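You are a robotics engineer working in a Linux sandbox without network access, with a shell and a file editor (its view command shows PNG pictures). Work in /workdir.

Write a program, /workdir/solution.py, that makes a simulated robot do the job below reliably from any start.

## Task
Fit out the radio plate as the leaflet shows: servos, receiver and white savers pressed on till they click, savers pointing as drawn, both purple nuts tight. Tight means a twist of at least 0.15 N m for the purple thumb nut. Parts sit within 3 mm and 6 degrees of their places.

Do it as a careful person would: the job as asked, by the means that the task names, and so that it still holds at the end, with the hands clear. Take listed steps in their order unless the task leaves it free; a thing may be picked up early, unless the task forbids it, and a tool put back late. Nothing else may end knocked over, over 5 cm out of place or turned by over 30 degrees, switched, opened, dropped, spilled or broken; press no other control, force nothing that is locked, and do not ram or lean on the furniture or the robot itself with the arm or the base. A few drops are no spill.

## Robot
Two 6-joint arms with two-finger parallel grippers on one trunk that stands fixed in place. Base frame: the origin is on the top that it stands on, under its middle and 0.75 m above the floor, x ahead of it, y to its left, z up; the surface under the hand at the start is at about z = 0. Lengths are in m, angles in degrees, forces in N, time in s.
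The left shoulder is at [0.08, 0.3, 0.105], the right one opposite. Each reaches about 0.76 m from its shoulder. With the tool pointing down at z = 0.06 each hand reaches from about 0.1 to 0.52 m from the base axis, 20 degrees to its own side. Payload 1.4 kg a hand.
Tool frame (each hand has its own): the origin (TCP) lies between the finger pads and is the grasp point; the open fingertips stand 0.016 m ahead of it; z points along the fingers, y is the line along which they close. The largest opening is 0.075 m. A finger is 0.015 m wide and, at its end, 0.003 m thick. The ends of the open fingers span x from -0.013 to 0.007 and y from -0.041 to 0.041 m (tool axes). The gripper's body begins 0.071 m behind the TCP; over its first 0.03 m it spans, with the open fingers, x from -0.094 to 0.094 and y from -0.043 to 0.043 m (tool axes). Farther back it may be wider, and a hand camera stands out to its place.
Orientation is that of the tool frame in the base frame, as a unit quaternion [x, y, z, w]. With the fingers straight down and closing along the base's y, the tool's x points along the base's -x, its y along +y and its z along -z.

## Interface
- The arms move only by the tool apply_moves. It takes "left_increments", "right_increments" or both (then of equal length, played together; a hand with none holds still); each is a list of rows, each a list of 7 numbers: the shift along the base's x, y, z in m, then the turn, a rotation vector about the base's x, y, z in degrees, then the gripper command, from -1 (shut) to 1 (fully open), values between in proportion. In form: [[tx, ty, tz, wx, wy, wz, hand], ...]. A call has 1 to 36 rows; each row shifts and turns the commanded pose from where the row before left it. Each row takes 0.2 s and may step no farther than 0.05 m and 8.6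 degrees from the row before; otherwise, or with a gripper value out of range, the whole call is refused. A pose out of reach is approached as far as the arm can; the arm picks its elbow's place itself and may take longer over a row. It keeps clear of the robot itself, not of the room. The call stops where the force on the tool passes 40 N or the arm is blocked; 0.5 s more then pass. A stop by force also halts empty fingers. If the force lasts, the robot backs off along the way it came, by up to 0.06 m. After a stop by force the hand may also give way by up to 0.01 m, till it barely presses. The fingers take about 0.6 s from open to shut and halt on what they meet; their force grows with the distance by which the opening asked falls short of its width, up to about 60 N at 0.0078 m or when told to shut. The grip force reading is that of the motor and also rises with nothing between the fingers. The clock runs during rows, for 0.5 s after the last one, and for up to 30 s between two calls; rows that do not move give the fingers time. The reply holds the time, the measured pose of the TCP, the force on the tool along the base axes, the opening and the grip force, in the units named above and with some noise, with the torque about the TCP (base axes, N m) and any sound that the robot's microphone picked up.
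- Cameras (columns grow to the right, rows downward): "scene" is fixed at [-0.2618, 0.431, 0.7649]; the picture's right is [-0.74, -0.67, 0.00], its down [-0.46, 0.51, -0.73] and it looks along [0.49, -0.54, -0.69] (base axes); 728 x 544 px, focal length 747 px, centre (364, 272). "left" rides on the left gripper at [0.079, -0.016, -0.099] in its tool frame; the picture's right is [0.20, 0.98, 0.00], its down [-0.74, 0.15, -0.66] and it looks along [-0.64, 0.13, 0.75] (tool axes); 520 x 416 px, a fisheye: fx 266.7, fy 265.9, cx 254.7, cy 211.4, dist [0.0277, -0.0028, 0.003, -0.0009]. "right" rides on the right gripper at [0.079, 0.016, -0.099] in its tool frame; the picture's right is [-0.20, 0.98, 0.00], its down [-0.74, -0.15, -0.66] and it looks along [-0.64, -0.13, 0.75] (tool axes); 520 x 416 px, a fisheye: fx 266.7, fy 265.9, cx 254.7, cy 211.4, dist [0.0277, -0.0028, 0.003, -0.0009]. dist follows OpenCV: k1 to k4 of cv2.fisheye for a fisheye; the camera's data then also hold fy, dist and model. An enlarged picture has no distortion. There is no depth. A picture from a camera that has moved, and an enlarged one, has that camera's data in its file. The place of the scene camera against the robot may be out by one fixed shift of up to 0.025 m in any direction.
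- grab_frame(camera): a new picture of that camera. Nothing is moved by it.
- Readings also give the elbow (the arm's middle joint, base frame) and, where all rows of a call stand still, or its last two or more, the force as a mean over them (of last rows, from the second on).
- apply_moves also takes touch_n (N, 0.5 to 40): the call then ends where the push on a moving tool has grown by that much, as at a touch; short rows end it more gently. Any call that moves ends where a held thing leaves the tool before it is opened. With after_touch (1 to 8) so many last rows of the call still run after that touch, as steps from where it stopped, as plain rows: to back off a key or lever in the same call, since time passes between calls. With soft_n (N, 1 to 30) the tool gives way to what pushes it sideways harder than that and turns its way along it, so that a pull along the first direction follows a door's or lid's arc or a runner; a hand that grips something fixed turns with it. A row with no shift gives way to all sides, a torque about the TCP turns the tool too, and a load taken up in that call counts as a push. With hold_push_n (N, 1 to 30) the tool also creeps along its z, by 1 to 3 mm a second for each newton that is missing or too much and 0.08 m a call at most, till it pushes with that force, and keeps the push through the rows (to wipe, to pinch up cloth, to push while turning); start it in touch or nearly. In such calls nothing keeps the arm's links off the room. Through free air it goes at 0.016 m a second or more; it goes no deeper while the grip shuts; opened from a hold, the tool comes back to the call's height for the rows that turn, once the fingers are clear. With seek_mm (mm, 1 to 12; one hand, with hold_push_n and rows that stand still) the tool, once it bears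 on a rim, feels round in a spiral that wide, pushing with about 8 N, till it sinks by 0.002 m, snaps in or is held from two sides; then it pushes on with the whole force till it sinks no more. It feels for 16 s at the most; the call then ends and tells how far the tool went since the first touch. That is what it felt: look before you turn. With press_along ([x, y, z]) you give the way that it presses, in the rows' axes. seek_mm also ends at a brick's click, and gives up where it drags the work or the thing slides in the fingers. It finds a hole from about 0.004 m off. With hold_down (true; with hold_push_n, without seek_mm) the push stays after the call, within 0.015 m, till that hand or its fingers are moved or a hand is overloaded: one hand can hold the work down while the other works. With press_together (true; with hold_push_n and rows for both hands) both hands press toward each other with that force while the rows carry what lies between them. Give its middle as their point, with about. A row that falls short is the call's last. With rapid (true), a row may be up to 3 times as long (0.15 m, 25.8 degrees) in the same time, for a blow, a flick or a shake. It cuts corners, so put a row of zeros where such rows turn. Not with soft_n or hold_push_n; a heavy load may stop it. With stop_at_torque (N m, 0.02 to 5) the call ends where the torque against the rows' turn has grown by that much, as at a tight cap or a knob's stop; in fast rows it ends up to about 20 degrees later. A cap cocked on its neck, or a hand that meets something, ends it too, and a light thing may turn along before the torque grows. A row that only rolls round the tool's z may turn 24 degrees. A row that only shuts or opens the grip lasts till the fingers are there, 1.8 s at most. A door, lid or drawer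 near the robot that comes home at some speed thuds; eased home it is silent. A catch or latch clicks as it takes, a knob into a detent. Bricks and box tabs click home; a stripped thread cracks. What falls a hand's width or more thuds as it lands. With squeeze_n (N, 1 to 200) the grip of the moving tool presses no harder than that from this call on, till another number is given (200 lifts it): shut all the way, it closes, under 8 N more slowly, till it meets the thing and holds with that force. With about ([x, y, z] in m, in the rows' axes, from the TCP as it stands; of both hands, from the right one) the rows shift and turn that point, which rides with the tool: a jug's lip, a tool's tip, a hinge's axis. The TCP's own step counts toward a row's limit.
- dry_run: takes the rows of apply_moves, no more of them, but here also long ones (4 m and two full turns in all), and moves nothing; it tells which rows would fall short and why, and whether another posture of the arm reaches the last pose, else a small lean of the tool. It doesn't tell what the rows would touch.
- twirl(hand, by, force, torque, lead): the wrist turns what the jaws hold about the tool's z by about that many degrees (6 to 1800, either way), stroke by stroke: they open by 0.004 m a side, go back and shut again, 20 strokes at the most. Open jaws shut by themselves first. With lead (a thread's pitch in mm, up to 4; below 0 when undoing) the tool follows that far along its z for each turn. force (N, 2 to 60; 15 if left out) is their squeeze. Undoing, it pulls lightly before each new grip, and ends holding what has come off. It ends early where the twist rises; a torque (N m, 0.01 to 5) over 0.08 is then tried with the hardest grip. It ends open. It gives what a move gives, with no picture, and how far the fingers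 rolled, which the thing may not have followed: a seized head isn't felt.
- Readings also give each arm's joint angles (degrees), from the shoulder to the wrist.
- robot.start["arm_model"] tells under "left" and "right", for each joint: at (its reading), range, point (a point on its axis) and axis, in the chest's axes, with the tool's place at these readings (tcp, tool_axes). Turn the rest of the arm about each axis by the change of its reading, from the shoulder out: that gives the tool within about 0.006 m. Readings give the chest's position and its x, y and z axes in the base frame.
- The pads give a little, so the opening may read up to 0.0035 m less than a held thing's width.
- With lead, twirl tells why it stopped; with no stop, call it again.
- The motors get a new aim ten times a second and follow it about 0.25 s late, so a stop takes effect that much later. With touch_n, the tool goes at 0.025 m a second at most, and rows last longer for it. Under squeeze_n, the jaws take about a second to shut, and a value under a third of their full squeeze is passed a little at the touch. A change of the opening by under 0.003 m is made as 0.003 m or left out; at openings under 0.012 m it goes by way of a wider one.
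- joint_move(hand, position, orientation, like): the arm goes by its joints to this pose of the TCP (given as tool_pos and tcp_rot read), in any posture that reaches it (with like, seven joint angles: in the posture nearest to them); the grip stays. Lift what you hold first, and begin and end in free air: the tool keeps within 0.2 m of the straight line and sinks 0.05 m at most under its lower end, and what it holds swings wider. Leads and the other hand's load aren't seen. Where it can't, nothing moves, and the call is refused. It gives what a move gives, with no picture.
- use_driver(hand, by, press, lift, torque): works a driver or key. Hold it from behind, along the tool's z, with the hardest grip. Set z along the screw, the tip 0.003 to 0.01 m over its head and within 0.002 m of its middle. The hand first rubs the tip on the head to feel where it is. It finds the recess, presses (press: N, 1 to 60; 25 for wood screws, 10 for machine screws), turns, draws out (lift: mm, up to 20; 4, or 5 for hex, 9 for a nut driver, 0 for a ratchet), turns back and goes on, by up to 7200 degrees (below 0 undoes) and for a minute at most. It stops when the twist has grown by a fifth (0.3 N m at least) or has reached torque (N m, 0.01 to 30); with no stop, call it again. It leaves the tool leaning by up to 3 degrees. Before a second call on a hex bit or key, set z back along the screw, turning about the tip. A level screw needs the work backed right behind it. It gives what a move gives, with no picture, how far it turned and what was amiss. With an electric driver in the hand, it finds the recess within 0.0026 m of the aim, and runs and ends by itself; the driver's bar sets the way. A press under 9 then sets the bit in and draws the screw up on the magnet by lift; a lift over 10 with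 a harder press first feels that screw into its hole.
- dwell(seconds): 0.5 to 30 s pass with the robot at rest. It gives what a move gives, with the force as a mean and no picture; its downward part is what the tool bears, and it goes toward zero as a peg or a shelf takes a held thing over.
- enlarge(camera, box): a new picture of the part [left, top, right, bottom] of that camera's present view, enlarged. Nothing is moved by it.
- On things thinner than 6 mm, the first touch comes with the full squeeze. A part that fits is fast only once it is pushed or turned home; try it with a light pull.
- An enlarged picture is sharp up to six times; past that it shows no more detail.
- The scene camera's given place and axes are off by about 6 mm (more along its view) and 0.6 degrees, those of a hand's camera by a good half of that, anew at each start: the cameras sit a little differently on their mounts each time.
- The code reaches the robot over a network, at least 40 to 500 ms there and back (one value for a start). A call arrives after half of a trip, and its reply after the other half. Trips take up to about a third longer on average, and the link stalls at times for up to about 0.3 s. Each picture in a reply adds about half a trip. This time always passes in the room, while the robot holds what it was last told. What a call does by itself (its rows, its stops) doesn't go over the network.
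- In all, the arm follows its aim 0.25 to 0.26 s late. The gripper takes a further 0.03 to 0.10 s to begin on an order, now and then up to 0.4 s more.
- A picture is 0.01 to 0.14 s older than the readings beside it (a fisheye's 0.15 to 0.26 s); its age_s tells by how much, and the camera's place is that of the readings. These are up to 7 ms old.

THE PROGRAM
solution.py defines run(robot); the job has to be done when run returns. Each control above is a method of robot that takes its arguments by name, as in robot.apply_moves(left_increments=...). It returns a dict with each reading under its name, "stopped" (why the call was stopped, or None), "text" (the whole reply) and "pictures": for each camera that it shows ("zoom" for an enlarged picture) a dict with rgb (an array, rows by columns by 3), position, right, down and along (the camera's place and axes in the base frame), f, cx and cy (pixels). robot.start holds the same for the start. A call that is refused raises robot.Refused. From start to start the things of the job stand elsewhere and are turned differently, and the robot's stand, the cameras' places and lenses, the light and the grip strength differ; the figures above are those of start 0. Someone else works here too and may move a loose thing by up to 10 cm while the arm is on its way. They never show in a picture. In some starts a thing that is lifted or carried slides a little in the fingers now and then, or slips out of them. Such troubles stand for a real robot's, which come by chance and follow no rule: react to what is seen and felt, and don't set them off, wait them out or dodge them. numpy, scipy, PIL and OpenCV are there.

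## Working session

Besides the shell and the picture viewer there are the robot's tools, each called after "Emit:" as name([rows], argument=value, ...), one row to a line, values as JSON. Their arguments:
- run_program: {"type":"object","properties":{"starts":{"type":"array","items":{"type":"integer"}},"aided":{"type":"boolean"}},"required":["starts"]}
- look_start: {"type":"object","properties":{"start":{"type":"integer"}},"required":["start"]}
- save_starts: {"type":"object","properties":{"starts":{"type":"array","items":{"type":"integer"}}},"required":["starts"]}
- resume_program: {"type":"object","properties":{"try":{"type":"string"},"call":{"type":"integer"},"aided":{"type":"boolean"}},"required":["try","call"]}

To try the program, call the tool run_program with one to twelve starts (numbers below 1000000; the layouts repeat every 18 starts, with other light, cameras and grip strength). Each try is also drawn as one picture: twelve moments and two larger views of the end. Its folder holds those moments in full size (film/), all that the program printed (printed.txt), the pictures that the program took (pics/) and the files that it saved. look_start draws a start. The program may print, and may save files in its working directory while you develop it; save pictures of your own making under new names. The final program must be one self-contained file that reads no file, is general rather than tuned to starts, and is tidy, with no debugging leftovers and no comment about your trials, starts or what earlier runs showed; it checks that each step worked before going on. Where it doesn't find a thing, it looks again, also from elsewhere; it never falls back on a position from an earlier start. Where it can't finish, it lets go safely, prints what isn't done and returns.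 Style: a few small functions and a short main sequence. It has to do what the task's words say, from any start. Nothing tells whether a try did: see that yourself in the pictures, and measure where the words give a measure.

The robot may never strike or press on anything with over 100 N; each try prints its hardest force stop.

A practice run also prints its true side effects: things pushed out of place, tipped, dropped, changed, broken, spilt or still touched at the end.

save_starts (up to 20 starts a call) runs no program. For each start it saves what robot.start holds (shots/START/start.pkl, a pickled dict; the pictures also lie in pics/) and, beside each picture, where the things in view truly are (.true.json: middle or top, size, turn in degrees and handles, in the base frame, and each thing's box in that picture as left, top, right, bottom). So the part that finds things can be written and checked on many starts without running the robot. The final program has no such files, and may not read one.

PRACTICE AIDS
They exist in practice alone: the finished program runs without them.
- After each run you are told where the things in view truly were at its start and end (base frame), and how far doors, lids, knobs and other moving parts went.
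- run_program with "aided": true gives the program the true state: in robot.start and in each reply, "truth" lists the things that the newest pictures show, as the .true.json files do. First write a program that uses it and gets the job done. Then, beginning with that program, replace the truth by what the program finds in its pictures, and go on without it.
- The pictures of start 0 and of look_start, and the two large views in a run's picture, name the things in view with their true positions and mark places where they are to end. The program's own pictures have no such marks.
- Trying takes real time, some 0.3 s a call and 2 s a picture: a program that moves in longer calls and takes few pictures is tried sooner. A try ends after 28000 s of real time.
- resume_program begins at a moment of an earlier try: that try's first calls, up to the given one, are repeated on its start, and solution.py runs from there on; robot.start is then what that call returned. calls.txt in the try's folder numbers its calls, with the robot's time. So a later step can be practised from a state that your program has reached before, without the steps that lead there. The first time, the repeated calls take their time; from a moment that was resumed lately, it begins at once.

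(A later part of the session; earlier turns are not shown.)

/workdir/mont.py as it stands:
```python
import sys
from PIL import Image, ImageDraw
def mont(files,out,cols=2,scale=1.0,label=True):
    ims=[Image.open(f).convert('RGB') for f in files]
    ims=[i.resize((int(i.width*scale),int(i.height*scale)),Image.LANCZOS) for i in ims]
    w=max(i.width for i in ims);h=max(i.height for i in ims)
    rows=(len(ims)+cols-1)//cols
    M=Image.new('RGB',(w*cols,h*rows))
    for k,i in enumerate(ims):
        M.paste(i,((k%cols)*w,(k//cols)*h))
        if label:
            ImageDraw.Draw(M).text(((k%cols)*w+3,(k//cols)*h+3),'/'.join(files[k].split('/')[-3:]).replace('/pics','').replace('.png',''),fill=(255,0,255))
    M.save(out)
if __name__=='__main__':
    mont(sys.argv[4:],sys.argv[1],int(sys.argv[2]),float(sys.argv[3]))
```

```bash
cd /workdir; cat > core.py <<'EOF'
import numpy as np, cv2
from scipy.spatial.transform import Rotation
from scipy.spatial import ConvexHull
MM=0.001; DEG=np.pi/180
def turn(v): return cv2.Rodrigues(np.asarray(v,float))[0]
def turn_of(R): return Rotation.from_matrix(R).as_rotvec()
def rx(a): c,s=np.cos(a),np.sin(a); return np.array([[1,0,0],[0,c,-s],[0,s,c]])
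def ry(a): c,s=np.cos(a),np.sin(a); return np.array([[c,0,s],[0,1,0],[-s,0,c]])
def rz(a): c,s=np.cos(a),np.sin(a); return np.array([[c,-s,0],[s,c,0],[0,0,1]])
def pose(p=(0,0,0),R=np.eye(3)):
    T=np.eye(4); T[:3,:3]=R; T[:3,3]=p; return T
def inv(T): return pose(-T[:3,:3].T@T[:3,3],T[:3,:3].T)
def put(T,P): return np.asarray(P)@T[:3,:3].T+T[:3,3]
def gap(A,B): return np.r_[B[:3,3]-A[:3,3],turn_of(B[:3,:3]@A[:3,:3].T)]
def nudge(T,d): return pose(T[:3,3]+d[:3],turn(d[3:])@T[:3,:3])
DOWN=np.diag([-1.,1,-1])
BASE={'left':np.array([0.06,0.3,0.105]),'right':np.array([0.06,-0.3,0.105])}
SIGN={'left':np.array([-1,1,1,1,-1,-1]),'right':np.ones(6)}
def chain(side,q):
    R=rz(q[0]); p0=BASE[side]; p1=p0+R@[0.02,0,0]
    R2=R@ry(q[1]); p2=p1+R2@[0,0,0.264]
    R3=R2@ry(q[2]-np.pi/2); p3=p2+R3@[0.245,0,0.06]
    R4=R3@ry(q[3]-np.pi/2); p4=p3+R4@[0,0,-0.074]
    R5=R4@rx(np.pi/2-q[4]); R6=R5@rz(-q[5])
    T=pose(p4+R6@[-0.044,0,-0.1663],R6@DOWN)
    return T,np.array([p0,p1,p2,p3,p4,p4]),np.array([[0,0,1],R[:,1],R[:,1],R[:,1],-R4[:,0],-R5[:,2]])
def fk(side,q): return chain(side,q)[0]
def ik(side,T):
    R6=T[:3,:3]@DOWN
    w=T[:3,3]-R6@[-0.044,0,-0.1663]-BASE[side]
    q0=np.arctan2(w[1],w[0]); M=rz(-q0)@R6
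    pitch=np.arctan2(M[0,2],M[2,2]); side_tilt=-np.arcsin(np.clip(M[1,2],-1,1)); roll=np.arctan2(M[1,0],M[1,1])
    r=np.hypot(w[0],w[1])-0.02+0.074*np.sin(pitch); h=w[2]+0.074*np.cos(pitch)
    a,b=0.264,np.hypot(0.245,0.06); d=np.hypot(r,h)
    if d>a+b-0.002: return None
    q1=np.arctan2(r,h)-np.arccos(np.clip((a*a+d*d-b*b)/(2*a*d),-1,1))
    q2=np.pi-np.arccos(np.clip((a*a+b*b-d*d)/(2*a*b),-1,1))+np.arctan2(0.06,0.245)
    return np.array([q0,q1,q2,pitch+np.pi-q1-q2,np.pi/2-side_tilt,-roll])
def qread(side,r): return np.radians(r[side+'_joint angles'])[[0,1,3,4,5,6]]*SIGN[side]
def tread(side,r): return pose(r[side+'_tool_pos'],Rotation.from_quat(r[side+'_tcp_rot']).as_matrix())
EOF
cat > harness.py <<'EOF'
import pickle,os,time,numpy as np
class Log:
    """Proxy that records every call (without the pixels) in log.pkl."""
    def __init__(s,robot):
        s._r=robot; s.start=robot.start; s.Refused=robot.Refused; s.n=0; s.f=open('log.pkl','wb'); s._w('start',{},robot.start)
    def _w(s,name,k,r):
        r=dict(r); r['pictures']={c:{a:b for a,b in p.items() if a!='rgb'} for c,p in r.get('pictures',{}).items()}
        pickle.dump((s.n,name,k,r),s.f); s.f.flush()
    def note(s,tag,**k):
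        pickle.dump((s.n,'note:'+tag,k,{}),s.f); s.f.flush()
    def __getattr__(s,name):
        def call(**k):
            r=getattr(s._r,name)(**k); s.n+=1; s._w(name,k,r); return r
        return call
def load(d):
    out=[]
    with open(d+'/log.pkl','rb') as f:
        while True:
            try: out.append(pickle.load(f))
            except EOFError: return out
def pics(d):
    """call number -> picture dict with rgb, for calls that took a picture"""
    from PIL import Image
    import glob
    files=sorted(f for f in glob.glob(d+'/pics/*.png') if not os.path.basename(f).startswith('000_'))
    L=[e for e in load(d) if e[1] in('enlarge','grab_frame')]
    out={}
    for e,f in zip(L,files):
        p=dict(next(iter(e[3]['pictures'].values()))); p['file']=f; p['camera']=e[2]['camera']; out[e[0]]=p
    return out
def rgb(p):
    from PIL import Image
    p=dict(p); p['rgb']=np.array(Image.open(p['file']).convert('RGB')); return p
EOF
cat > solution.py <<'EOF'
import sys; sys.path.insert(0,'/workdir')
from core import *
from harness import Log
np.set_printoptions(precision=2,suppress=True,linewidth=200)
def run(robot):
    robot=Log(robot); S='right'
    r=robot.start
    print('fk-read',gap(tread(S,r),fk(S,qread(S,r)))*1000, np.degrees(ik(S,tread(S,r))-qread(S,r)), gap(tread('left',r),fk('left',qread('left',r)))*1000)
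    st={'T':tread(S,r)}
    def mv(rows,tag,**k):
        r=robot.apply_moves(right_increments=rows,**k)
        T=tread(S,r); g=gap(st['T'],T); st['T']=T
        tot=np.array(rows).sum(0)
        print(tag,'cmd',np.r_[tot[:3]*1000,tot[3:6]],'got',np.r_[g[:3]*1000,np.degrees(g[3:])],'F',r['right_contact_force'],r['stopped'] or '')
        return r
    mv([[-0.02,0.02,0.002,0,0,0,1]]*4,'big')
    for i in range(3): mv([[0,0,0,0,0,0,1]],'zero')
    for i in range(4): mv([[0.001,0,0,0,0,0,1]],'x')
    for i in range(5): mv([[-0.001,0,0,0,0,0,1]],'-x')
    for i in range(5): mv([[0,-0.001,0,0,0,0,1]],'-y')
    for i in range(3): mv([[0,0,-0.002,0,0,0,1]],'-z')
    for i in range(4): mv([[0,0,0.002,0,0,0,1]],'z')
    for i in range(3): mv([[0,0,0,0,0,1,1]],'wz')
    for i in range(3): mv([[0,0,0,0,-1,0,1]],'wy')
    for i in range(3): mv([[0,0,0,1,0,0,1]],'wx')
    r=mv([[0,0,0,0,0,0,1]]*5,'zero')
    print('fk-read',gap(tread(S,r),fk(S,qread(S,r)))*1000)
EOF
```

```text
(no output)
```

Emit:
run_program(starts=[7])

```text
start 7: the program ran to its end; ended at 42 s after 35 calls; force stops 0; side effects: none; picture: runs/005_start7/film.png
truly, at the start (base frame, m): radio plate middle [0.25, -0.103, 0.045], turned -140.0 degrees; orange battery pack middle [0.373, -0.255, 0.015], turned -46.0 degrees; yellow battery bar middle [0.201, -0.351, 0.004], turned -103.0 degrees; blue servo middle [0.453, -0.249, 0.01], turned 63.0 degrees; white servo saver middle [0.39, -0.089, 0.006], turned -15.0 degrees; red servo middle [0.37, 0.071, 0.01], turned -157.0 degrees; white servo saver middle [0.305, 0.069, 0.006], turned -76.0 degrees; green receiver middle [0.464, -0.072, 0.009], turned 169.0 degrees; purple thumb nut middle [0.232, -0.284, 0.008],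 turned -56.0 degrees; purple thumb nut middle [0.432, 0.002, 0.008], turned -25.0 degrees; intake trumpet middle [0.409, 0.273, 0.021], turned -90.0 degrees; intake trumpet middle [0.405, 0.325, 0.021], turned -90.0 degrees; intake trumpet middle [0.405, 0.221, 0.021], turned -90.0 degrees; brass thumb nut middle [0.47, 0.31, 0.008], turned -90.0 degrees; cylinder head middle [0.324, 0.25, 0.017], turned -90.0 degrees; brass thumb nut middle [0.47, 0.245, 0.008], turned -90.0 degrees
truly, at the end (base frame, m): radio plate middle [0.25, -0.103, 0.045], turned -140.0 degrees; orange battery pack middle [0.373, -0.255, 0.015], turned -46.0 degrees; yellow battery bar middle [0.201, -0.351, 0.004], turned -103.0 degrees; blue servo middle [0.453, -0.249, 0.01], turned 63.0 degrees; white servo saver middle [0.39, -0.089, 0.006], turned -15.0 degrees; red servo middle [0.37, 0.071, 0.01], turned -157.0 degrees; white servo saver middle [0.305, 0.069, 0.006], turned -76.0 degrees; green receiver middle [0.464, -0.072, 0.009], turned 169.0 degrees; purple thumb nut middle [0.232, -0.284, 0.008], turned -56.0 degrees; purple thumb nut middle [0.432, 0.002, 0.008], turned -25.0 degrees; intake trumpet middle [0.409, 0.273, 0.021], turned -90.0 degrees; intake trumpet middle [0.405, 0.325, 0.021], turned -90.0 degrees; intake trumpet middle [0.405, 0.221, 0.021], turned -90.0 degrees; brass thumb nut middle [0.47, 0.31, 0.008], turned -90.0 degrees; cylinder head middle [0.324, 0.25, 0.017], turned -90.0 degrees; brass thumb nut middle [0.47, 0.245, 0.008], turned -90.0 degrees
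 
x cmd [1. 0. 0. 0. 0. 0.] got [ 0.1 -0.1  0.   0.   0.   0. ] F [-1.3, -0.5, -0.7] 
-x cmd [-1.  0.  0.  0.  0.  0.] got [0.1 0.  0.  0.  0.  0. ] F [-1.0, 0.4, -0.7] 
-x cmd [-1.  0.  0.  0.  0.  0.] got [ 0.1  -0.1   0.1   0.11 -0.   -0.  ] F [-0.3, -0.1, -0.1] 
-x cmd [-1.  0.  0.  0.  0.  0.] got [-0.3   0.6   0.    0.   -0.    0.11] F [1.2, 0.0, 1.0] 
-x cmd [-1.  0.  0.  0.  0.  0.] got [0.  0.1 0.  0.  0.  0. ] F [1.1, -0.3, 0.4] 
-x cmd [-1.  0.  0.  0.  0.  0.] got [ 0.   -0.2   0.   -0.    0.   -0.11] F [2.2, -0.3, 0.5] 
-y cmd [ 0. -1.  0.  0.  0.  0.] got [ 0.1 -0.1  0.   0.   0.   0. ] F [1.8, 0.2, 0.5] 
-y cmd [ 0. -1.  0.  0.  0.  0.] got [ 0.1  -0.6   0.   -0.    0.   -0.11] F [2.3, 1.1, 0.7] 
-y cmd [ 0. -1.  0.  0.  0.  0.] got [ 0.5  -0.2  -0.4  -0.   -0.23 -0.12] F [2.9, 0.9, 1.9] 
-y cmd [ 0. -1.  0.  0.  0.  0.] got [ 0.  -0.2 -0.1  0.   0.   0. ] F [4.3, 2.1, 2.5] 
-y cmd [ 0. -1.  0.  0.  0.  0.] got [ 0.  -0.1  0.   0.   0.   0. ] F [3.1, 1.6, 0.5] 
-z cmd [ 0.  0. -2.  0.  0.  0.] got [ 0.1  -1.2  -1.6  -0.12  0.12 -0.11] F [3.1, 1.2, 2.0] 
-z cmd [ 0.  0. -2.  0.  0.  0.] got [-0.5  -0.2  -2.4   0.11  0.11 -0.12] F [4.1, 1.3, 2.2] 
-z cmd [ 0.  0. -2.  0.  0.  0.] got [ 1.1   0.5  -1.1   0.   -0.23  0.11] F [3.0, 1.1, 2.3] 
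z cmd [0. 0. 2. 0. 0. 0.] got [ 0.1 -0.2  0.   0.   0.   0. ] F [2.4, 1.0, 0.3] 
z cmd [0. 0. 2. 0. 0. 0.] got [-0.1   0.    0.1  -0.    0.   -0.11] F [2.1, 1.6, 0.4] 
z cmd [0. 0. 2. 0. 0. 0.] got [-0.3 -0.1  0.1  0.   0.   0. ] F [0.8, 0.8, -0.7] 
z cmd [0. 0. 2. 0. 0. 0.] got [-0.5 -0.1  0.2  0.   0.   0. ] F [-0.3, -0.4, -2.2] 
wz cmd [0 0 0 0 0 1] got [-0.1   0.3   0.1   0.    0.11  0.23] F [-1.1, 0.7, -2.6] 
wz cmd [0 0 0 0 0 1] got [ 0.1  -0.7   0.1   0.01 -0.    0.8 ] F [-0.6, 0.1, -1.7] 
wz cmd [0 0 0 0 0 1] got [ 0.    0.    0.1   0.02 -0.12  0.92] F [-0.9, 1.0, -2.5] 
wy cmd [ 0  0  0  0 -1  0] got [ 0.3   0.    0.    0.12 -0.11  0.34] F [1.3, 1.1, -0.8] 
wy cmd [ 0  0  0  0 -1  0] got [ 0.   -0.3   5.8   0.37 -1.37  0.1 ] F [3.5, 0.9, 1.8] 
wy cmd [ 0  0  0  0 -1  0] got [ 0.8   0.4   0.6   0.13 -0.8   0.11] F [4.0, 0.9, 3.4] 
wx cmd [0 0 0 1 0 0] got [-0.9  -0.6   0.    0.12 -0.34 -0.23] F [3.2, 1.0, 1.6] 
wx cmd [0 0 0 1 0 0] got [ 0.6  -0.5  -0.9   0.12 -0.11  0.11] F [4.4, 1.7, 1.6] 
wx cmd [0 0 0 1 0 0] got [-0.3  -0.6   0.3   1.15 -0.1   0.24] F [2.8, 1.5, 2.2] 
zero cmd [0 0 0 0 0 0] got [-0.3   0.5   0.    0.23  0.    0.  ] F [3.4, 1.6, 1.8] 
fk-read [ 0.28 -0.4  -0.04 -0.98  0.1  -0.8 ]
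```

```bash
cd /workdir; d=$(ls -d runs/* | tail -1); head -24 $d/printed.txt
```

```text
fk-read [ 0.38 -0.02  0.13 -0.23 -2.13 -0.85] [ 0.    0.03  0.01  0.08 -0.01 -0.05] [   2.45    6.11  332.68 3141.22  -34.11  -23.24]
big cmd [-80.  80.   8.   0.   0.   0.] got [-81.9   77.5    7.8   -0.21   1.02   1.38] F [3.2, 1.2, 1.6] 
zero cmd [0 0 0 0 0 0] got [ 0.3   1.5  -0.2  -0.13 -0.11 -0.8 ] F [4.1, 0.3, 3.0] 
zero cmd [0 0 0 0 0 0] got [-0.1  0.  -0.1  0.   0.   0. ] F [4.3, 0.7, 1.2] 
zero cmd [0 0 0 0 0 0] got [-0.1  0.   0.   0.   0.   0. ] F [3.7, 2.1, 1.0] 
x cmd [1. 0. 0. 0. 0. 0.] got [ 0.    0.    0.   -0.    0.11  0.  ] F [2.9, 0.0, 0.6] 
x cmd [1. 0. 0. 0. 0. 0.] got [0. 0. 0. 0. 0. 0.] F [0.9, 0.2, 0.5] 
x cmd [1. 0. 0. 0. 0. 0.] got [ 0.1  -0.1   0.   -0.    0.   -0.11] F [-0.8, 0.7, 0.7] 
x cmd [1. 0. 0. 0. 0. 0.] got [ 0.1 -0.1  0.   0.   0.   0. ] F [-1.3, -0.5, -0.7] 
-x cmd [-1.  0.  0.  0.  0.  0.] got [0.1 0.  0.  0.  0.  0. ] F [-1.0, 0.4, -0.7] 
-x cmd [-1.  0.  0.  0.  0.  0.] got [ 0.1  -0.1   0.1   0.11 -0.   -0.  ] F [-0.3, -0.1, -0.1] 
-x cmd [-1.  0.  0.  0.  0.  0.] got [-0.3   0.6   0.    0.   -0.    0.11] F [1.2, 0.0, 1.0] 
-x cmd [-1.  0.  0.  0.  0.  0.] got [0.  0.1 0.  0.  0.  0. ] F [1.1, -0.3, 0.4] 
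-x cmd [-1.  0.  0.  0.  0.  0.] got [ 0.   -0.2   0.   -0.    0.   -0.11] F [2.2, -0.3, 0.5] 
-y cmd [ 0. -1.  0.  0.  0.  0.] got [ 0.1 -0.1  0.   0.   0.   0. ] F [1.8, 0.2, 0.5] 
-y cmd [ 0. -1.  0.  0.  0.  0.] got [ 0.1  -0.6   0.   -0.    0.   -0.11] F [2.3, 1.1, 0.7] 
-y cmd [ 0. -1.  0.  0.  0.  0.] got [ 0.5  -0.2  -0.4  -0.   -0.23 -0.12] F [2.9, 0.9, 1.9] 
-y cmd [ 0. -1.  0.  0.  0.  0.] got [ 0.  -0.2 -0.1  0.   0.   0. ] F [4.3, 2.1, 2.5] 
-y cmd [ 0. -1.  0.  0.  0.  0.] got [ 0.  -0.1  0.   0.   0.   0. ] F [3.1, 1.6, 0.5] 
-z cmd [ 0.  0. -2.  0.  0.  0.] got [ 0.1  -1.2  -1.6  -0.12  0.12 -0.11] F [3.1, 1.2, 2.0] 
-z cmd [ 0.  0. -2.  0.  0.  0.] got [-0.5  -0.2  -2.4   0.11  0.11 -0.12] F [4.1, 1.3, 2.2] 
-z cmd [ 0.  0. -2.  0.  0.  0.] got [ 1.1   0.5  -1.1   0.   -0.23  0.11] F [3.0, 1.1, 2.3] 
z cmd [0. 0. 2. 0. 0. 0.] got [ 0.1 -0.2  0.   0.   0.   0. ] F [2.4, 1.0, 0.3] 
z cmd [0. 0. 2. 0. 0. 0.] got [-0.1   0.    0.1  -0.    0.   -0.11] F [2.1, 1.6, 0.4] 
```

```bash
cd /workdir; python3 - <<'EOF'
s=open('core.py').read()
s=s.replace("def qread(side,r): return np.radians(r[side+'_joint angles'])[[0,1,3,4,5,6]]*SIGN[side]","def qread(side,r): return np.radians(r[side+'_joint angles'])[[0,1,3,4,5,6]]*SIGN[side]+(np.pi*np.eye(6)[4] if side=='left' else 0)")
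open('core.py','w').write(s)
EOF
cat > solution.py <<'EOF'
import sys; sys.path.insert(0,'/workdir')
from core import *
from harness import Log
def run(robot):
    robot=Log(robot); S='right'
    st={'T':tread(S,robot.start)}
    def go(qs,tag):
        rows=[]
        for q in qs:
            T=fk(S,q); g=gap(st['T'],T); st['T']=T
            rows.append([*g[:3],*np.degrees(g[3:]),1])
        r=robot.apply_moves(right_increments=rows)
        robot.note(tag,q=qs[-1])
        return r
    qa=ik(S,st['T']); q0=ik(S,pose([0.3,-0.2,0.13],DOWN))
    go([qa+(q0-qa)*t for t in np.linspace(0,1,7)[1:]]+[q0]*2,'init')
    # slow triangle in all joints together
    w=np.array([1,-1,1,-1,1,1])*DEG
    for a in list(np.arange(0,2.01,0.2))+list(np.arange(1.8,-2.01,-0.2))+list(np.arange(-1.8,0.01,0.2)):
        go([q0+a*w*[1,1,1,2,2,2]],'tri')
    # approaches from both sides at several speeds
    for n in (1,3,8,3,3):
        for sg in (1,-1):
            go([q0+sg*w*3*t for t in (0.5,1,1)],'away')
            go([q0+sg*w*3*t for t in np.linspace(1,0,n+1)[1:]]+[q0],f'back{n}')
    # decaying dither
    for rep in range(4):
        go([q0+(-1)**rep*w*3*t for t in (0.5,1,1)],'away')
        A=np.linspace(1.6,0.1,16)
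        go([q0+w*a*(-1)**(i+rep//2)*np.array([1,1,1,1.5,1.5,1.5]) for i,a in enumerate(A) for _ in range(2)]+[q0]*2,'dither')
EOF
cat > tmp/j1.py <<'EOF'
import sys; sys.path.insert(0,'/workdir')
from core import *; from harness import *
np.set_printoptions(precision=2,suppress=True,linewidth=200,floatmode='fixed',sign=' ')
L=load(sys.argv[1]); q0=None
for a,b in zip(L,L[1:]):
    if b[1].startswith('note') and b[1]!='note:away':
        qc=b[2]['q']; q=ik('right',tread('right',a[3]))
        if q0 is None: q0=qc
        print(b[1][5:].ljust(7),np.degrees(qc-q0)[[0,3]],np.degrees(q-q0),np.degrees(q-qc))
EOF
```

```text
(no output)
```

Emit:
run_program(starts=[7])

```text
start 7: the program ran to its end; ended at 124 s after 70 calls; force stops 0; side effects: none; picture: runs/006_start7/film.png
truly, at the start (base frame, m): radio plate middle [0.25, -0.103, 0.045], turned -140.0 degrees; orange battery pack middle [0.373, -0.255, 0.015], turned -46.0 degrees; yellow battery bar middle [0.201, -0.351, 0.004], turned -103.0 degrees; blue servo middle [0.453, -0.249, 0.01], turned 63.0 degrees; white servo saver middle [0.39, -0.089, 0.006], turned -15.0 degrees; red servo middle [0.37, 0.071, 0.01], turned -157.0 degrees; white servo saver middle [0.305, 0.069, 0.006], turned -76.0 degrees; green receiver middle [0.464, -0.072, 0.009], turned 169.0 degrees; purple thumb nut middle [0.232, -0.284, 0.008], turned -56.0 degrees; purple thumb nut middle [0.432, 0.002, 0.008], turned -25.0 degrees; intake trumpet middle [0.409, 0.273, 0.021], turned -90.0 degrees; intake trumpet middle [0.405, 0.325, 0.021], turned -90.0 degrees; intake trumpet middle [0.405, 0.221, 0.021], turned -90.0 degrees; brass thumb nut middle [0.47, 0.31, 0.008], turned -90.0 degrees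; cylinder head middle [0.324, 0.25, 0.017], turned -90.0 degrees; brass thumb nut middle [0.47, 0.245, 0.008], turned -90.0 degrees
truly, at the end (base frame, m): radio plate middle [0.25, -0.103, 0.045], turned -140.0 degrees; orange battery pack middle [0.373, -0.255, 0.015], turned -46.0 degrees; yellow battery bar middle [0.201, -0.351, 0.004], turned -103.0 degrees; blue servo middle [0.453, -0.249, 0.01], turned 63.0 degrees; white servo saver middle [0.39, -0.089, 0.006], turned -15.0 degrees; red servo middle [0.37, 0.071, 0.01], turned -157.0 degrees; white servo saver middle [0.305, 0.069, 0.006], turned -76.0 degrees; green receiver middle [0.464, -0.072, 0.009], turned 169.0 degrees; purple thumb nut middle [0.232, -0.284, 0.008], turned -56.0 degrees; purple thumb nut middle [0.432, 0.002, 0.008], turned -25.0 degrees; intake trumpet middle [0.409, 0.273, 0.021], turned -90.0 degrees; intake trumpet middle [0.405, 0.325, 0.021], turned -90.0 degrees; intake trumpet middle [0.405, 0.221, 0.021], turned -90.0 degrees; brass thumb nut middle [0.47, 0.31, 0.008], turned -90.0 degrees; cylinder head middle [0.324, 0.25, 0.017], turned -90.0 degrees; brass thumb nut middle [0.47, 0.245, 0.008], turned -90.0 degrees
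```

```bash
cd /workdir; d=$(ls -d runs/* | tail -1); python3 tmp/j1.py $d
```

```text
init    [ 0.00  0.00] [-0.25  0.91 -0.79  0.96 -0.73 -0.71] [-0.25  0.91 -0.79  0.96 -0.73 -0.71]
tri     [ 0.00  0.00] [-0.27  0.90 -0.78  0.96 -0.73 -0.62] [-0.27  0.90 -0.78  0.96 -0.73 -0.62]
tri     [ 0.20 -0.40] [-0.09  0.78 -0.70  0.65 -0.37 -0.43] [-0.29  0.98 -0.90  1.05 -0.77 -0.83]
tri     [ 0.40 -0.80] [ 0.03  0.83 -0.69  0.40 -0.19 -0.20] [-0.37  1.23 -1.09  1.20 -0.99 -1.00]
tri     [ 0.60 -1.20] [ 0.21  0.55 -0.12 -0.32  0.32  0.43] [-0.39  1.15 -0.72  0.88 -0.88 -0.77]
tri     [ 0.80 -1.60] [ 0.60  0.50 -0.11 -0.65  0.95  0.94] [-0.20  1.30 -0.91  0.95 -0.65 -0.66]
tri     [ 1.00 -2.00] [ 0.65  0.32  0.01 -0.91  1.07  1.22] [-0.35  1.32 -0.99  1.09 -0.93 -0.78]
tri     [ 1.20 -2.40] [ 0.86  0.30  0.09 -1.26  1.56  1.54] [-0.34  1.50 -1.11  1.14 -0.84 -0.86]
tri     [ 1.40 -2.80] [ 1.21  0.05  0.44 -1.81  1.98  2.10] [-0.19  1.45 -0.96  0.99 -0.82 -0.70]
tri     [ 1.60 -3.20] [ 1.30 -0.26  0.59 -2.29  2.23  2.29] [-0.30  1.34 -1.01  0.91 -0.97 -0.91]
tri     [ 1.80 -3.60] [ 1.60 -0.49  0.72 -2.47  2.74  3.03] [-0.20  1.31 -1.08  1.13 -0.86 -0.57]
tri     [ 2.00 -4.00] [ 1.89 -0.40  0.63 -2.48  3.27  3.54] [-0.11  1.60 -1.37  1.52 -0.73 -0.46]
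tri     [ 1.80 -3.60] [ 1.87 -0.42  0.68 -2.74  3.36  3.52] [ 0.07  1.38 -1.12  0.86 -0.24 -0.08]
tri     [ 1.60 -3.20] [ 1.59 -0.40  0.61 -2.63  3.20  3.47] [-0.01  1.20 -0.99  0.57 -0.00  0.27]
tri     [ 1.40 -2.80] [ 1.58 -0.43  0.64 -2.63  3.20  3.34] [ 0.18  0.97 -0.76  0.17  0.40  0.54]
tri     [ 1.20 -2.40] [ 1.56 -0.38  0.60 -2.54  3.15  3.22] [ 0.36  0.82 -0.60 -0.14  0.75  0.82]
tri     [ 1.00 -2.00] [ 1.52 -0.47  0.68 -2.62  2.93  2.95] [ 0.52  0.53 -0.32 -0.62  0.93  0.95]
tri     [ 0.80 -1.60] [ 1.44 -0.40  0.59 -2.38  2.59  2.76] [ 0.64  0.40 -0.21 -0.78  0.99  1.16]
tri     [ 0.60 -1.20] [ 1.06 -0.38  0.66 -1.89  2.21  1.83] [ 0.46  0.22  0.06 -0.69  1.01  0.63]
tri     [ 0.40 -0.80] [ 0.76 -0.40  0.69 -1.90  1.58  1.20] [ 0.36 -0.00  0.29 -1.10  0.78  0.40]
tri     [ 0.20 -0.40] [ 0.75 -0.37  0.61 -1.31  1.38  1.08] [ 0.55 -0.17  0.41 -0.91  0.98  0.68]
tri     [ 0.00  0.00] [ 0.26 -0.34  0.59 -0.81  0.81  0.48] [ 0.26 -0.34  0.59 -0.81  0.81  0.48]
tri     [-0.20  0.40] [ 0.20 -0.28  0.53 -0.64  0.62  0.20] [ 0.40 -0.48  0.73 -1.04  1.02  0.60]
tri     [-0.40  0.80] [-0.02 -0.32  0.49  0.01  0.18 -0.25] [ 0.38 -0.72  0.89 -0.79  0.98  0.55]
tri     [-0.60  1.20] [-0.21 -0.33  0.51  0.17 -0.37 -0.67] [ 0.39 -0.93  1.11 -1.03  0.83  0.53]
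tri     [-0.80  1.60] [-0.23  0.22  0.26  0.68 -0.52 -0.92] [ 0.57 -0.58  1.06 -0.92  1.08  0.68]
tri     [-1.00  2.00] [-0.50  0.31  0.10  1.15 -1.13 -1.21] [ 0.50 -0.69  1.10 -0.85  0.87  0.79]
tri     [-1.20  2.40] [-0.84  0.33  0.07  1.38 -1.55 -1.89] [ 0.36 -0.87  1.27 -1.02  0.85  0.51]
tri     [-1.40  2.80] [-0.93  0.38 -0.02  1.73 -1.75 -2.34] [ 0.47 -1.02  1.38 -1.07  1.05  0.46]
tri     [-1.60  3.20] [-1.14  0.56 -0.16  2.14 -2.25 -2.57] [ 0.46 -1.04  1.44 -1.06  0.95  0.63]
tri     [-1.80  3.60] [-1.36  0.97 -0.70  2.69 -2.84 -3.04] [ 0.44 -0.83  1.10 -0.91  0.76  0.56]
tri     [-2.00  4.00] [-1.49  1.08 -0.89  3.03 -2.79 -3.17] [ 0.51 -0.92  1.11 -0.97  1.21  0.83]
tri     [-1.80  3.60] [-1.55  1.05 -0.87  3.01 -2.89 -3.23] [ 0.25 -0.75  0.93 -0.59  0.71  0.37]
tri     [-1.60  3.20] [-1.53  1.04 -0.89  2.93 -2.86 -3.22] [ 0.07 -0.56  0.71 -0.27  0.34 -0.02]
tri     [-1.40  2.80] [-1.48  1.08 -0.89  2.89 -2.86 -3.17] [-0.08 -0.32  0.51  0.09 -0.06 -0.37]
tri     [-1.20  2.40] [-1.32  1.05 -0.88  2.83 -2.73 -2.99] [-0.12 -0.15  0.32  0.43 -0.33 -0.59]
tri     [-1.00  2.00] [-1.21  1.01 -0.86  2.77 -2.60 -2.77] [-0.21  0.01  0.14  0.77 -0.60 -0.77]
tri     [-0.80  1.60] [-1.24  1.03 -0.84  2.47 -2.64 -2.45] [-0.44  0.23 -0.04  0.87 -1.04 -0.85]
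tri     [-0.60  1.20] [-0.86  0.99 -0.84  2.08 -2.05 -1.82] [-0.26  0.39 -0.24  0.88 -0.85 -0.62]
tri     [-0.40  0.80] [-0.56  1.02 -0.86  1.98 -1.56 -1.39] [-0.16  0.62 -0.46  1.18 -0.76 -0.59]
tri     [-0.20  0.40] [-0.58  1.00 -0.86  1.56 -1.42 -0.95] [-0.38  0.80 -0.66  1.16 -1.02 -0.55]
tri     [ 0.00  0.00] [-0.43  0.91 -0.77  1.01 -0.88 -0.66] [-0.43  0.91 -0.77  1.01 -0.88 -0.66]
back1   [ 0.00  0.00] [ 0.19 -0.86  1.28 -1.20  0.89  0.75] [ 0.19 -0.86  1.28 -1.20  0.89  0.75]
back1   [ 0.00  0.00] [-0.59  1.40 -1.11  0.99 -0.91 -1.28] [-0.59  1.40 -1.11  0.99 -0.91 -1.28]
back3   [ 0.00  0.00] [ 0.21 -0.79  1.18 -1.06  0.85  0.55] [ 0.21 -0.79  1.18 -1.06  0.85  0.55]
back3   [ 0.00  0.00] [-0.53  1.21 -0.95  0.75 -0.95 -0.77] [-0.53  1.21 -0.95  0.75 -0.95 -0.77]
back8   [ 0.00  0.00] [ 0.54 -0.84  1.20 -0.73  0.99  0.65] [ 0.54 -0.84  1.20 -0.73  0.99  0.65]
back8   [ 0.00  0.00] [-0.33  1.40 -0.99  0.84 -0.91 -0.80] [-0.33  1.40 -0.99  0.84 -0.91 -0.80]
back3   [ 0.00  0.00] [ 0.60 -0.96  1.32 -0.83  1.03  0.94] [ 0.60 -0.96  1.32 -0.83  1.03  0.94]
back3   [ 0.00  0.00] [-0.74  0.98 -0.68  0.79 -1.09 -1.10] [-0.74  0.98 -0.68  0.79 -1.09 -1.10]
back3   [ 0.00  0.00] [ 0.52 -0.90  1.30 -0.87  1.03  0.86] [ 0.52 -0.90  1.30 -0.87  1.03  0.86]
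back3   [ 0.00  0.00] [-0.37  1.10 -0.91  1.11 -0.81 -0.83] [-0.37  1.10 -0.91  1.11 -0.81 -0.83]
dither  [ 0.00  0.00] [-0.08  0.15  0.17 -0.06  0.03  0.04] [-0.08  0.15  0.17 -0.06  0.03  0.04]
dither  [ 0.00  0.00] [-0.19  0.16 -0.12  0.32 -0.00 -0.19] [-0.19  0.16 -0.12  0.32 -0.00 -0.19]
dither  [ 0.00  0.00] [-0.02  0.04  0.15  0.17 -0.01 -0.25] [-0.02  0.04  0.15  0.17 -0.01 -0.25]
dither  [ 0.00  0.00] [-0.06  0.11 -0.14  0.15 -0.04 -0.06] [-0.06  0.11 -0.14  0.15 -0.04 -0.06]
```

```bash
cd /workdir; cat >> core.py <<'EOF'
LIM=np.radians([[-148,173],[-88,118],[2,175],[-88,88],[2,178],[-118,118]])
def ok(q,m=3): return q is not None and np.all(q>LIM[:,0]+m*DEG) and np.all(q<LIM[:,1]-m*DEG)
class Cam:
    def __init__(s,p,T=None):
        s.rgb=p.get('rgb'); s.f=p['f']; s.fy=p.get('fy',p['f']); s.c=np.array([p['cx'],p['cy']]); s.dist=p.get('dist') if p.get('model')=='fisheye' else None
        R=np.c_[p['right'],p['down'],p['along']]; u,_,v=np.linalg.svd(R)
        s.T=pose(p['position'],u@v) if T is None else T
    def px(s,P):
        Q=(np.asarray(P)-s.T[:3,3])@s.T[:3,:3]
        if s.dist is None: return Q[...,:2]/np.maximum(Q[...,2:],1e-6)*[s.f,s.fy]+s.c
        r=np.linalg.norm(Q[...,:2],axis=-1,keepdims=True)+1e-12; t=np.arctan2(r,Q[...,2:]); k=s.dist
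        return Q[...,:2]/r*t*(1+k[0]*t**2+k[1]*t**4+k[2]*t**6+k[3]*t**8)*[s.f,s.fy]+s.c
def box_of(cam,P,pad=4):
    uv=cam.px(P); lo=uv.min(0)-pad; hi=uv.max(0)+pad
    return [int(max(0,lo[0])),int(max(0,lo[1])),int(min(519,hi[0])),int(min(415,hi[1]))]
class Mini:
    def __init__(s,robot,side):
        s.robot=robot; s.side=side; s.cmd=tread(side,robot.start); s.grip=1; s.r=robot.start
        p=robot.start['pictures'][side]; s.C=inv(s.cmd)@Cam(p).T; s.pic=p
    def rows(s,Ts,**k):
        rows=[]
        for T in Ts:
            g=gap(s.cmd,T); s.cmd=T; rows.append([*g[:3],*np.degrees(g[3:]),s.grip])
        for i in range(0,len(rows),36): s.r=s.robot.apply_moves(**{s.side+'_increments':rows[i:i+36]},**k)
        return s.r
    def go(s,T,dither=False):
        a=ik(s.side,s.cmd); b=ik(s.side,T); g=gap(s.cmd,T)
        n=int(max(np.linalg.norm(g[:3])/0.025,np.linalg.norm(g[3:])/DEG/6,np.abs(b-a).max()/DEG/6))+2
        qs=[a+(b-a)*t for t in np.linspace(0,1,n+1)[1:]]+[b]*2
        if dither: qs+=[b+np.array([.5,-1,1,-1.2,1.2,1])*DEG*a*(-1)**i for i,a in enumerate(np.linspace(1.6,0.4,8)) for _ in range(2)]+[b]*2
        return s.rows([fk(s.side,q) for q in qs])
    def cam(s): return Cam(s.pic,tread(s.side,s.r)@s.C)
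EOF
cat > solution.py <<'EOF'
import sys; sys.path.insert(0,'/workdir')
from core import *
from harness import Log
def run(robot):
    robot=Log(robot); rng=np.random.default_rng(1)
    t=[t for t in robot.start['truth'] if t['name']=='radio plate'][0]
    P=pose([*t['centre'][:2],0],rz(t['yaw']*DEG))
    for S in ('right','left'):
        A=Mini(robot,S); home=A.cmd.copy(); n=0; 
        cands=[]
        while len(cands)<(22 if S=='right' else 12):
            R=turn([*rng.normal(0,10*DEG,2),0])@rz(rng.uniform(-np.pi,np.pi))@DOWN
            p=put(P,[rng.uniform(-.06,.06),rng.uniform(-.02,.02),rng.uniform(.128,.15)])-R[:,0]*rng.uniform(-0.01,0.03)
            T=pose(p,R); q=ik(S,T)
            if ok(q,4) and p[0]-0.09*R[0,0]<0.40: cands.append((q[5],T))
        cands.sort(key=lambda c:c[0])
        for i,(_,T) in enumerate(cands):
            A.go(T,dither=i%2==0)
            b=box_of(A.cam(),put(P,[[x,y,z] for x in(-.1,.1) for y in(-.048,.048) for z in(0.04,.05)]),10)
            c=np.array([255,170]); b=[max(b[0],85),max(b[1],0),min(b[2],425),min(b[3],340)]
            robot.enlarge(camera=S,box=b)
            robot.note('plate',side=S,P=P,qc=ik(S,T))
        A.go(home)
EOF
```

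```text
(no output)
```

Emit:
run_program(starts=[7,11], aided=true)

```text
start 7: the program ran to its end; ended at 194 s after 72 calls; force stops 0; side effects: none; picture: runs/007_start7/film.png
truly, at the start (base frame, m): radio plate middle [0.25, -0.103, 0.045], turned -140.0 degrees; orange battery pack middle [0.373, -0.255, 0.015], turned -46.0 degrees; yellow battery bar middle [0.201, -0.351, 0.004], turned -103.0 degrees; blue servo middle [0.453, -0.249, 0.01], turned 63.0 degrees; white servo saver middle [0.39, -0.089, 0.006], turned -15.0 degrees; red servo middle [0.37, 0.071, 0.01], turned -157.0 degrees; white servo saver middle [0.305, 0.069, 0.006], turned -76.0 degrees; green receiver middle [0.464, -0.072, 0.009], turned 169.0 degrees; purple thumb nut middle [0.232, -0.284, 0.008], turned -56.0 degrees; purple thumb nut middle [0.432, 0.002, 0.008], turned -25.0 degrees; intake trumpet middle [0.409, 0.273, 0.021], turned -90.0 degrees; intake trumpet middle [0.405, 0.325, 0.021], turned -90.0 degrees; intake trumpet middle [0.405, 0.221, 0.021], turned -90.0 degrees; brass thumb nut middle [0.47, 0.31, 0.008], turned -90.0 degrees; cylinder head middle [0.324, 0.25, 0.017], turned -90.0 degrees; brass thumb nut middle [0.47, 0.245, 0.008], turned -90.0 degrees
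truly, at the end (base frame, m): radio plate middle [0.25, -0.103, 0.045], turned -140.0 degrees; orange battery pack middle [0.373, -0.255, 0.015], turned -46.0 degrees; yellow battery bar middle [0.201, -0.351, 0.004], turned -103.0 degrees; blue servo middle [0.453, -0.249, 0.01], turned 63.0 degrees; white servo saver middle [0.39, -0.089, 0.006], turned -15.0 degrees; red servo middle [0.37, 0.071, 0.01], turned -157.0 degrees; white servo saver middle [0.305, 0.069, 0.006], turned -76.0 degrees; green receiver middle [0.464, -0.072, 0.009], turned 169.0 degrees; purple thumb nut middle [0.232, -0.284, 0.008], turned -56.0 degrees; purple thumb nut middle [0.432, 0.002, 0.008], turned -25.0 degrees; intake trumpet middle [0.409, 0.273, 0.021], turned -90.0 degrees; intake trumpet middle [0.405, 0.325, 0.021], turned -90.0 degrees; intake trumpet middle [0.405, 0.221, 0.021], turned -90.0 degrees; brass thumb nut middle [0.47, 0.31, 0.008], turned -90.0 degrees; cylinder head middle [0.324, 0.25, 0.017], turned -90.0 degrees; brass thumb nut middle [0.47, 0.245, 0.008], turned -90.0 degrees

start 11: the program ran to its end; ended at 161 s after 72 calls; force stops 0; side effects: none; picture: runs/007_start11/film.png
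truly, at the start (base frame, m): radio plate middle [0.254, -0.073, 0.045], turned -94.0 degrees; orange battery pack middle [0.352, -0.278, 0.015], turned 15.0 degrees; yellow battery bar middle [0.181, -0.223, 0.004], turned -60.0 degrees; blue servo middle [0.225, 0.177, 0.01], turned -145.0 degrees; white servo saver middle [0.163, -0.021, 0.006], turned 148.0 degrees; red servo middle [0.382, -0.015, 0.01], turned 115.0 degrees; white servo saver middle [0.397, 0.045, 0.006], turned -74.0 degrees; green receiver middle [0.463, 0.214, 0.009], turned -150.0 degrees; purple thumb nut middle [0.285, -0.225, 0.008], turned 158.0 degrees; purple thumb nut middle [0.405, -0.089, 0.008], turned 50.0 degrees; intake trumpet middle [0.355, 0.271, 0.021], turned -90.0 degrees; intake trumpet middle [0.359, 0.323, 0.021], turned -90.0 degrees; brass thumb nut middle [0.42, 0.295, 0.008], turned -90.0 degrees; intake trumpet middle [0.359, 0.219, 0.021], turned -90.0 degrees; brass thumb nut middle [0.42, 0.36, 0.008], turned -90.0 degrees; intake trumpet middle [0.355, 0.375, 0.021], turned -90.0 degrees
truly, at the end (base frame, m): radio plate middle [0.254, -0.073, 0.045], turned -94.0 degrees; orange battery pack middle [0.352, -0.278, 0.015], turned 15.0 degrees; yellow battery bar middle [0.181, -0.223, 0.004], turned -60.0 degrees; blue servo middle [0.225, 0.177, 0.01], turned -145.0 degrees; white servo saver middle [0.163, -0.021, 0.006], turned 148.0 degrees; red servo middle [0.382, -0.015, 0.01], turned 115.0 degrees; white servo saver middle [0.397, 0.045, 0.006], turned -74.0 degrees; green receiver middle [0.463, 0.214, 0.009], turned -150.0 degrees; purple thumb nut middle [0.285, -0.225, 0.008], turned 158.0 degrees; purple thumb nut middle [0.405, -0.089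, 0.008], turned 50.0 degrees; brass thumb nut middle [0.42, 0.295, 0.008], turned -90.0 degrees; intake trumpet middle [0.355, 0.271, 0.021], turned -90.0 degrees; intake trumpet middle [0.359, 0.323, 0.021], turned -90.0 degrees; brass thumb nut middle [0.42, 0.36, 0.008], turned -90.0 degrees; intake trumpet middle [0.359, 0.219, 0.021], turned -90.0 degrees; intake trumpet middle [0.355, 0.375, 0.021], turned -90.0 degrees
```

```bash
cd /workdir; python3 mont.py tmp/a.png 4 0.9 $(ls runs/007_start7/pics/*zoom.png | awk 'NR%3==1')
```

```text
(no output)
```

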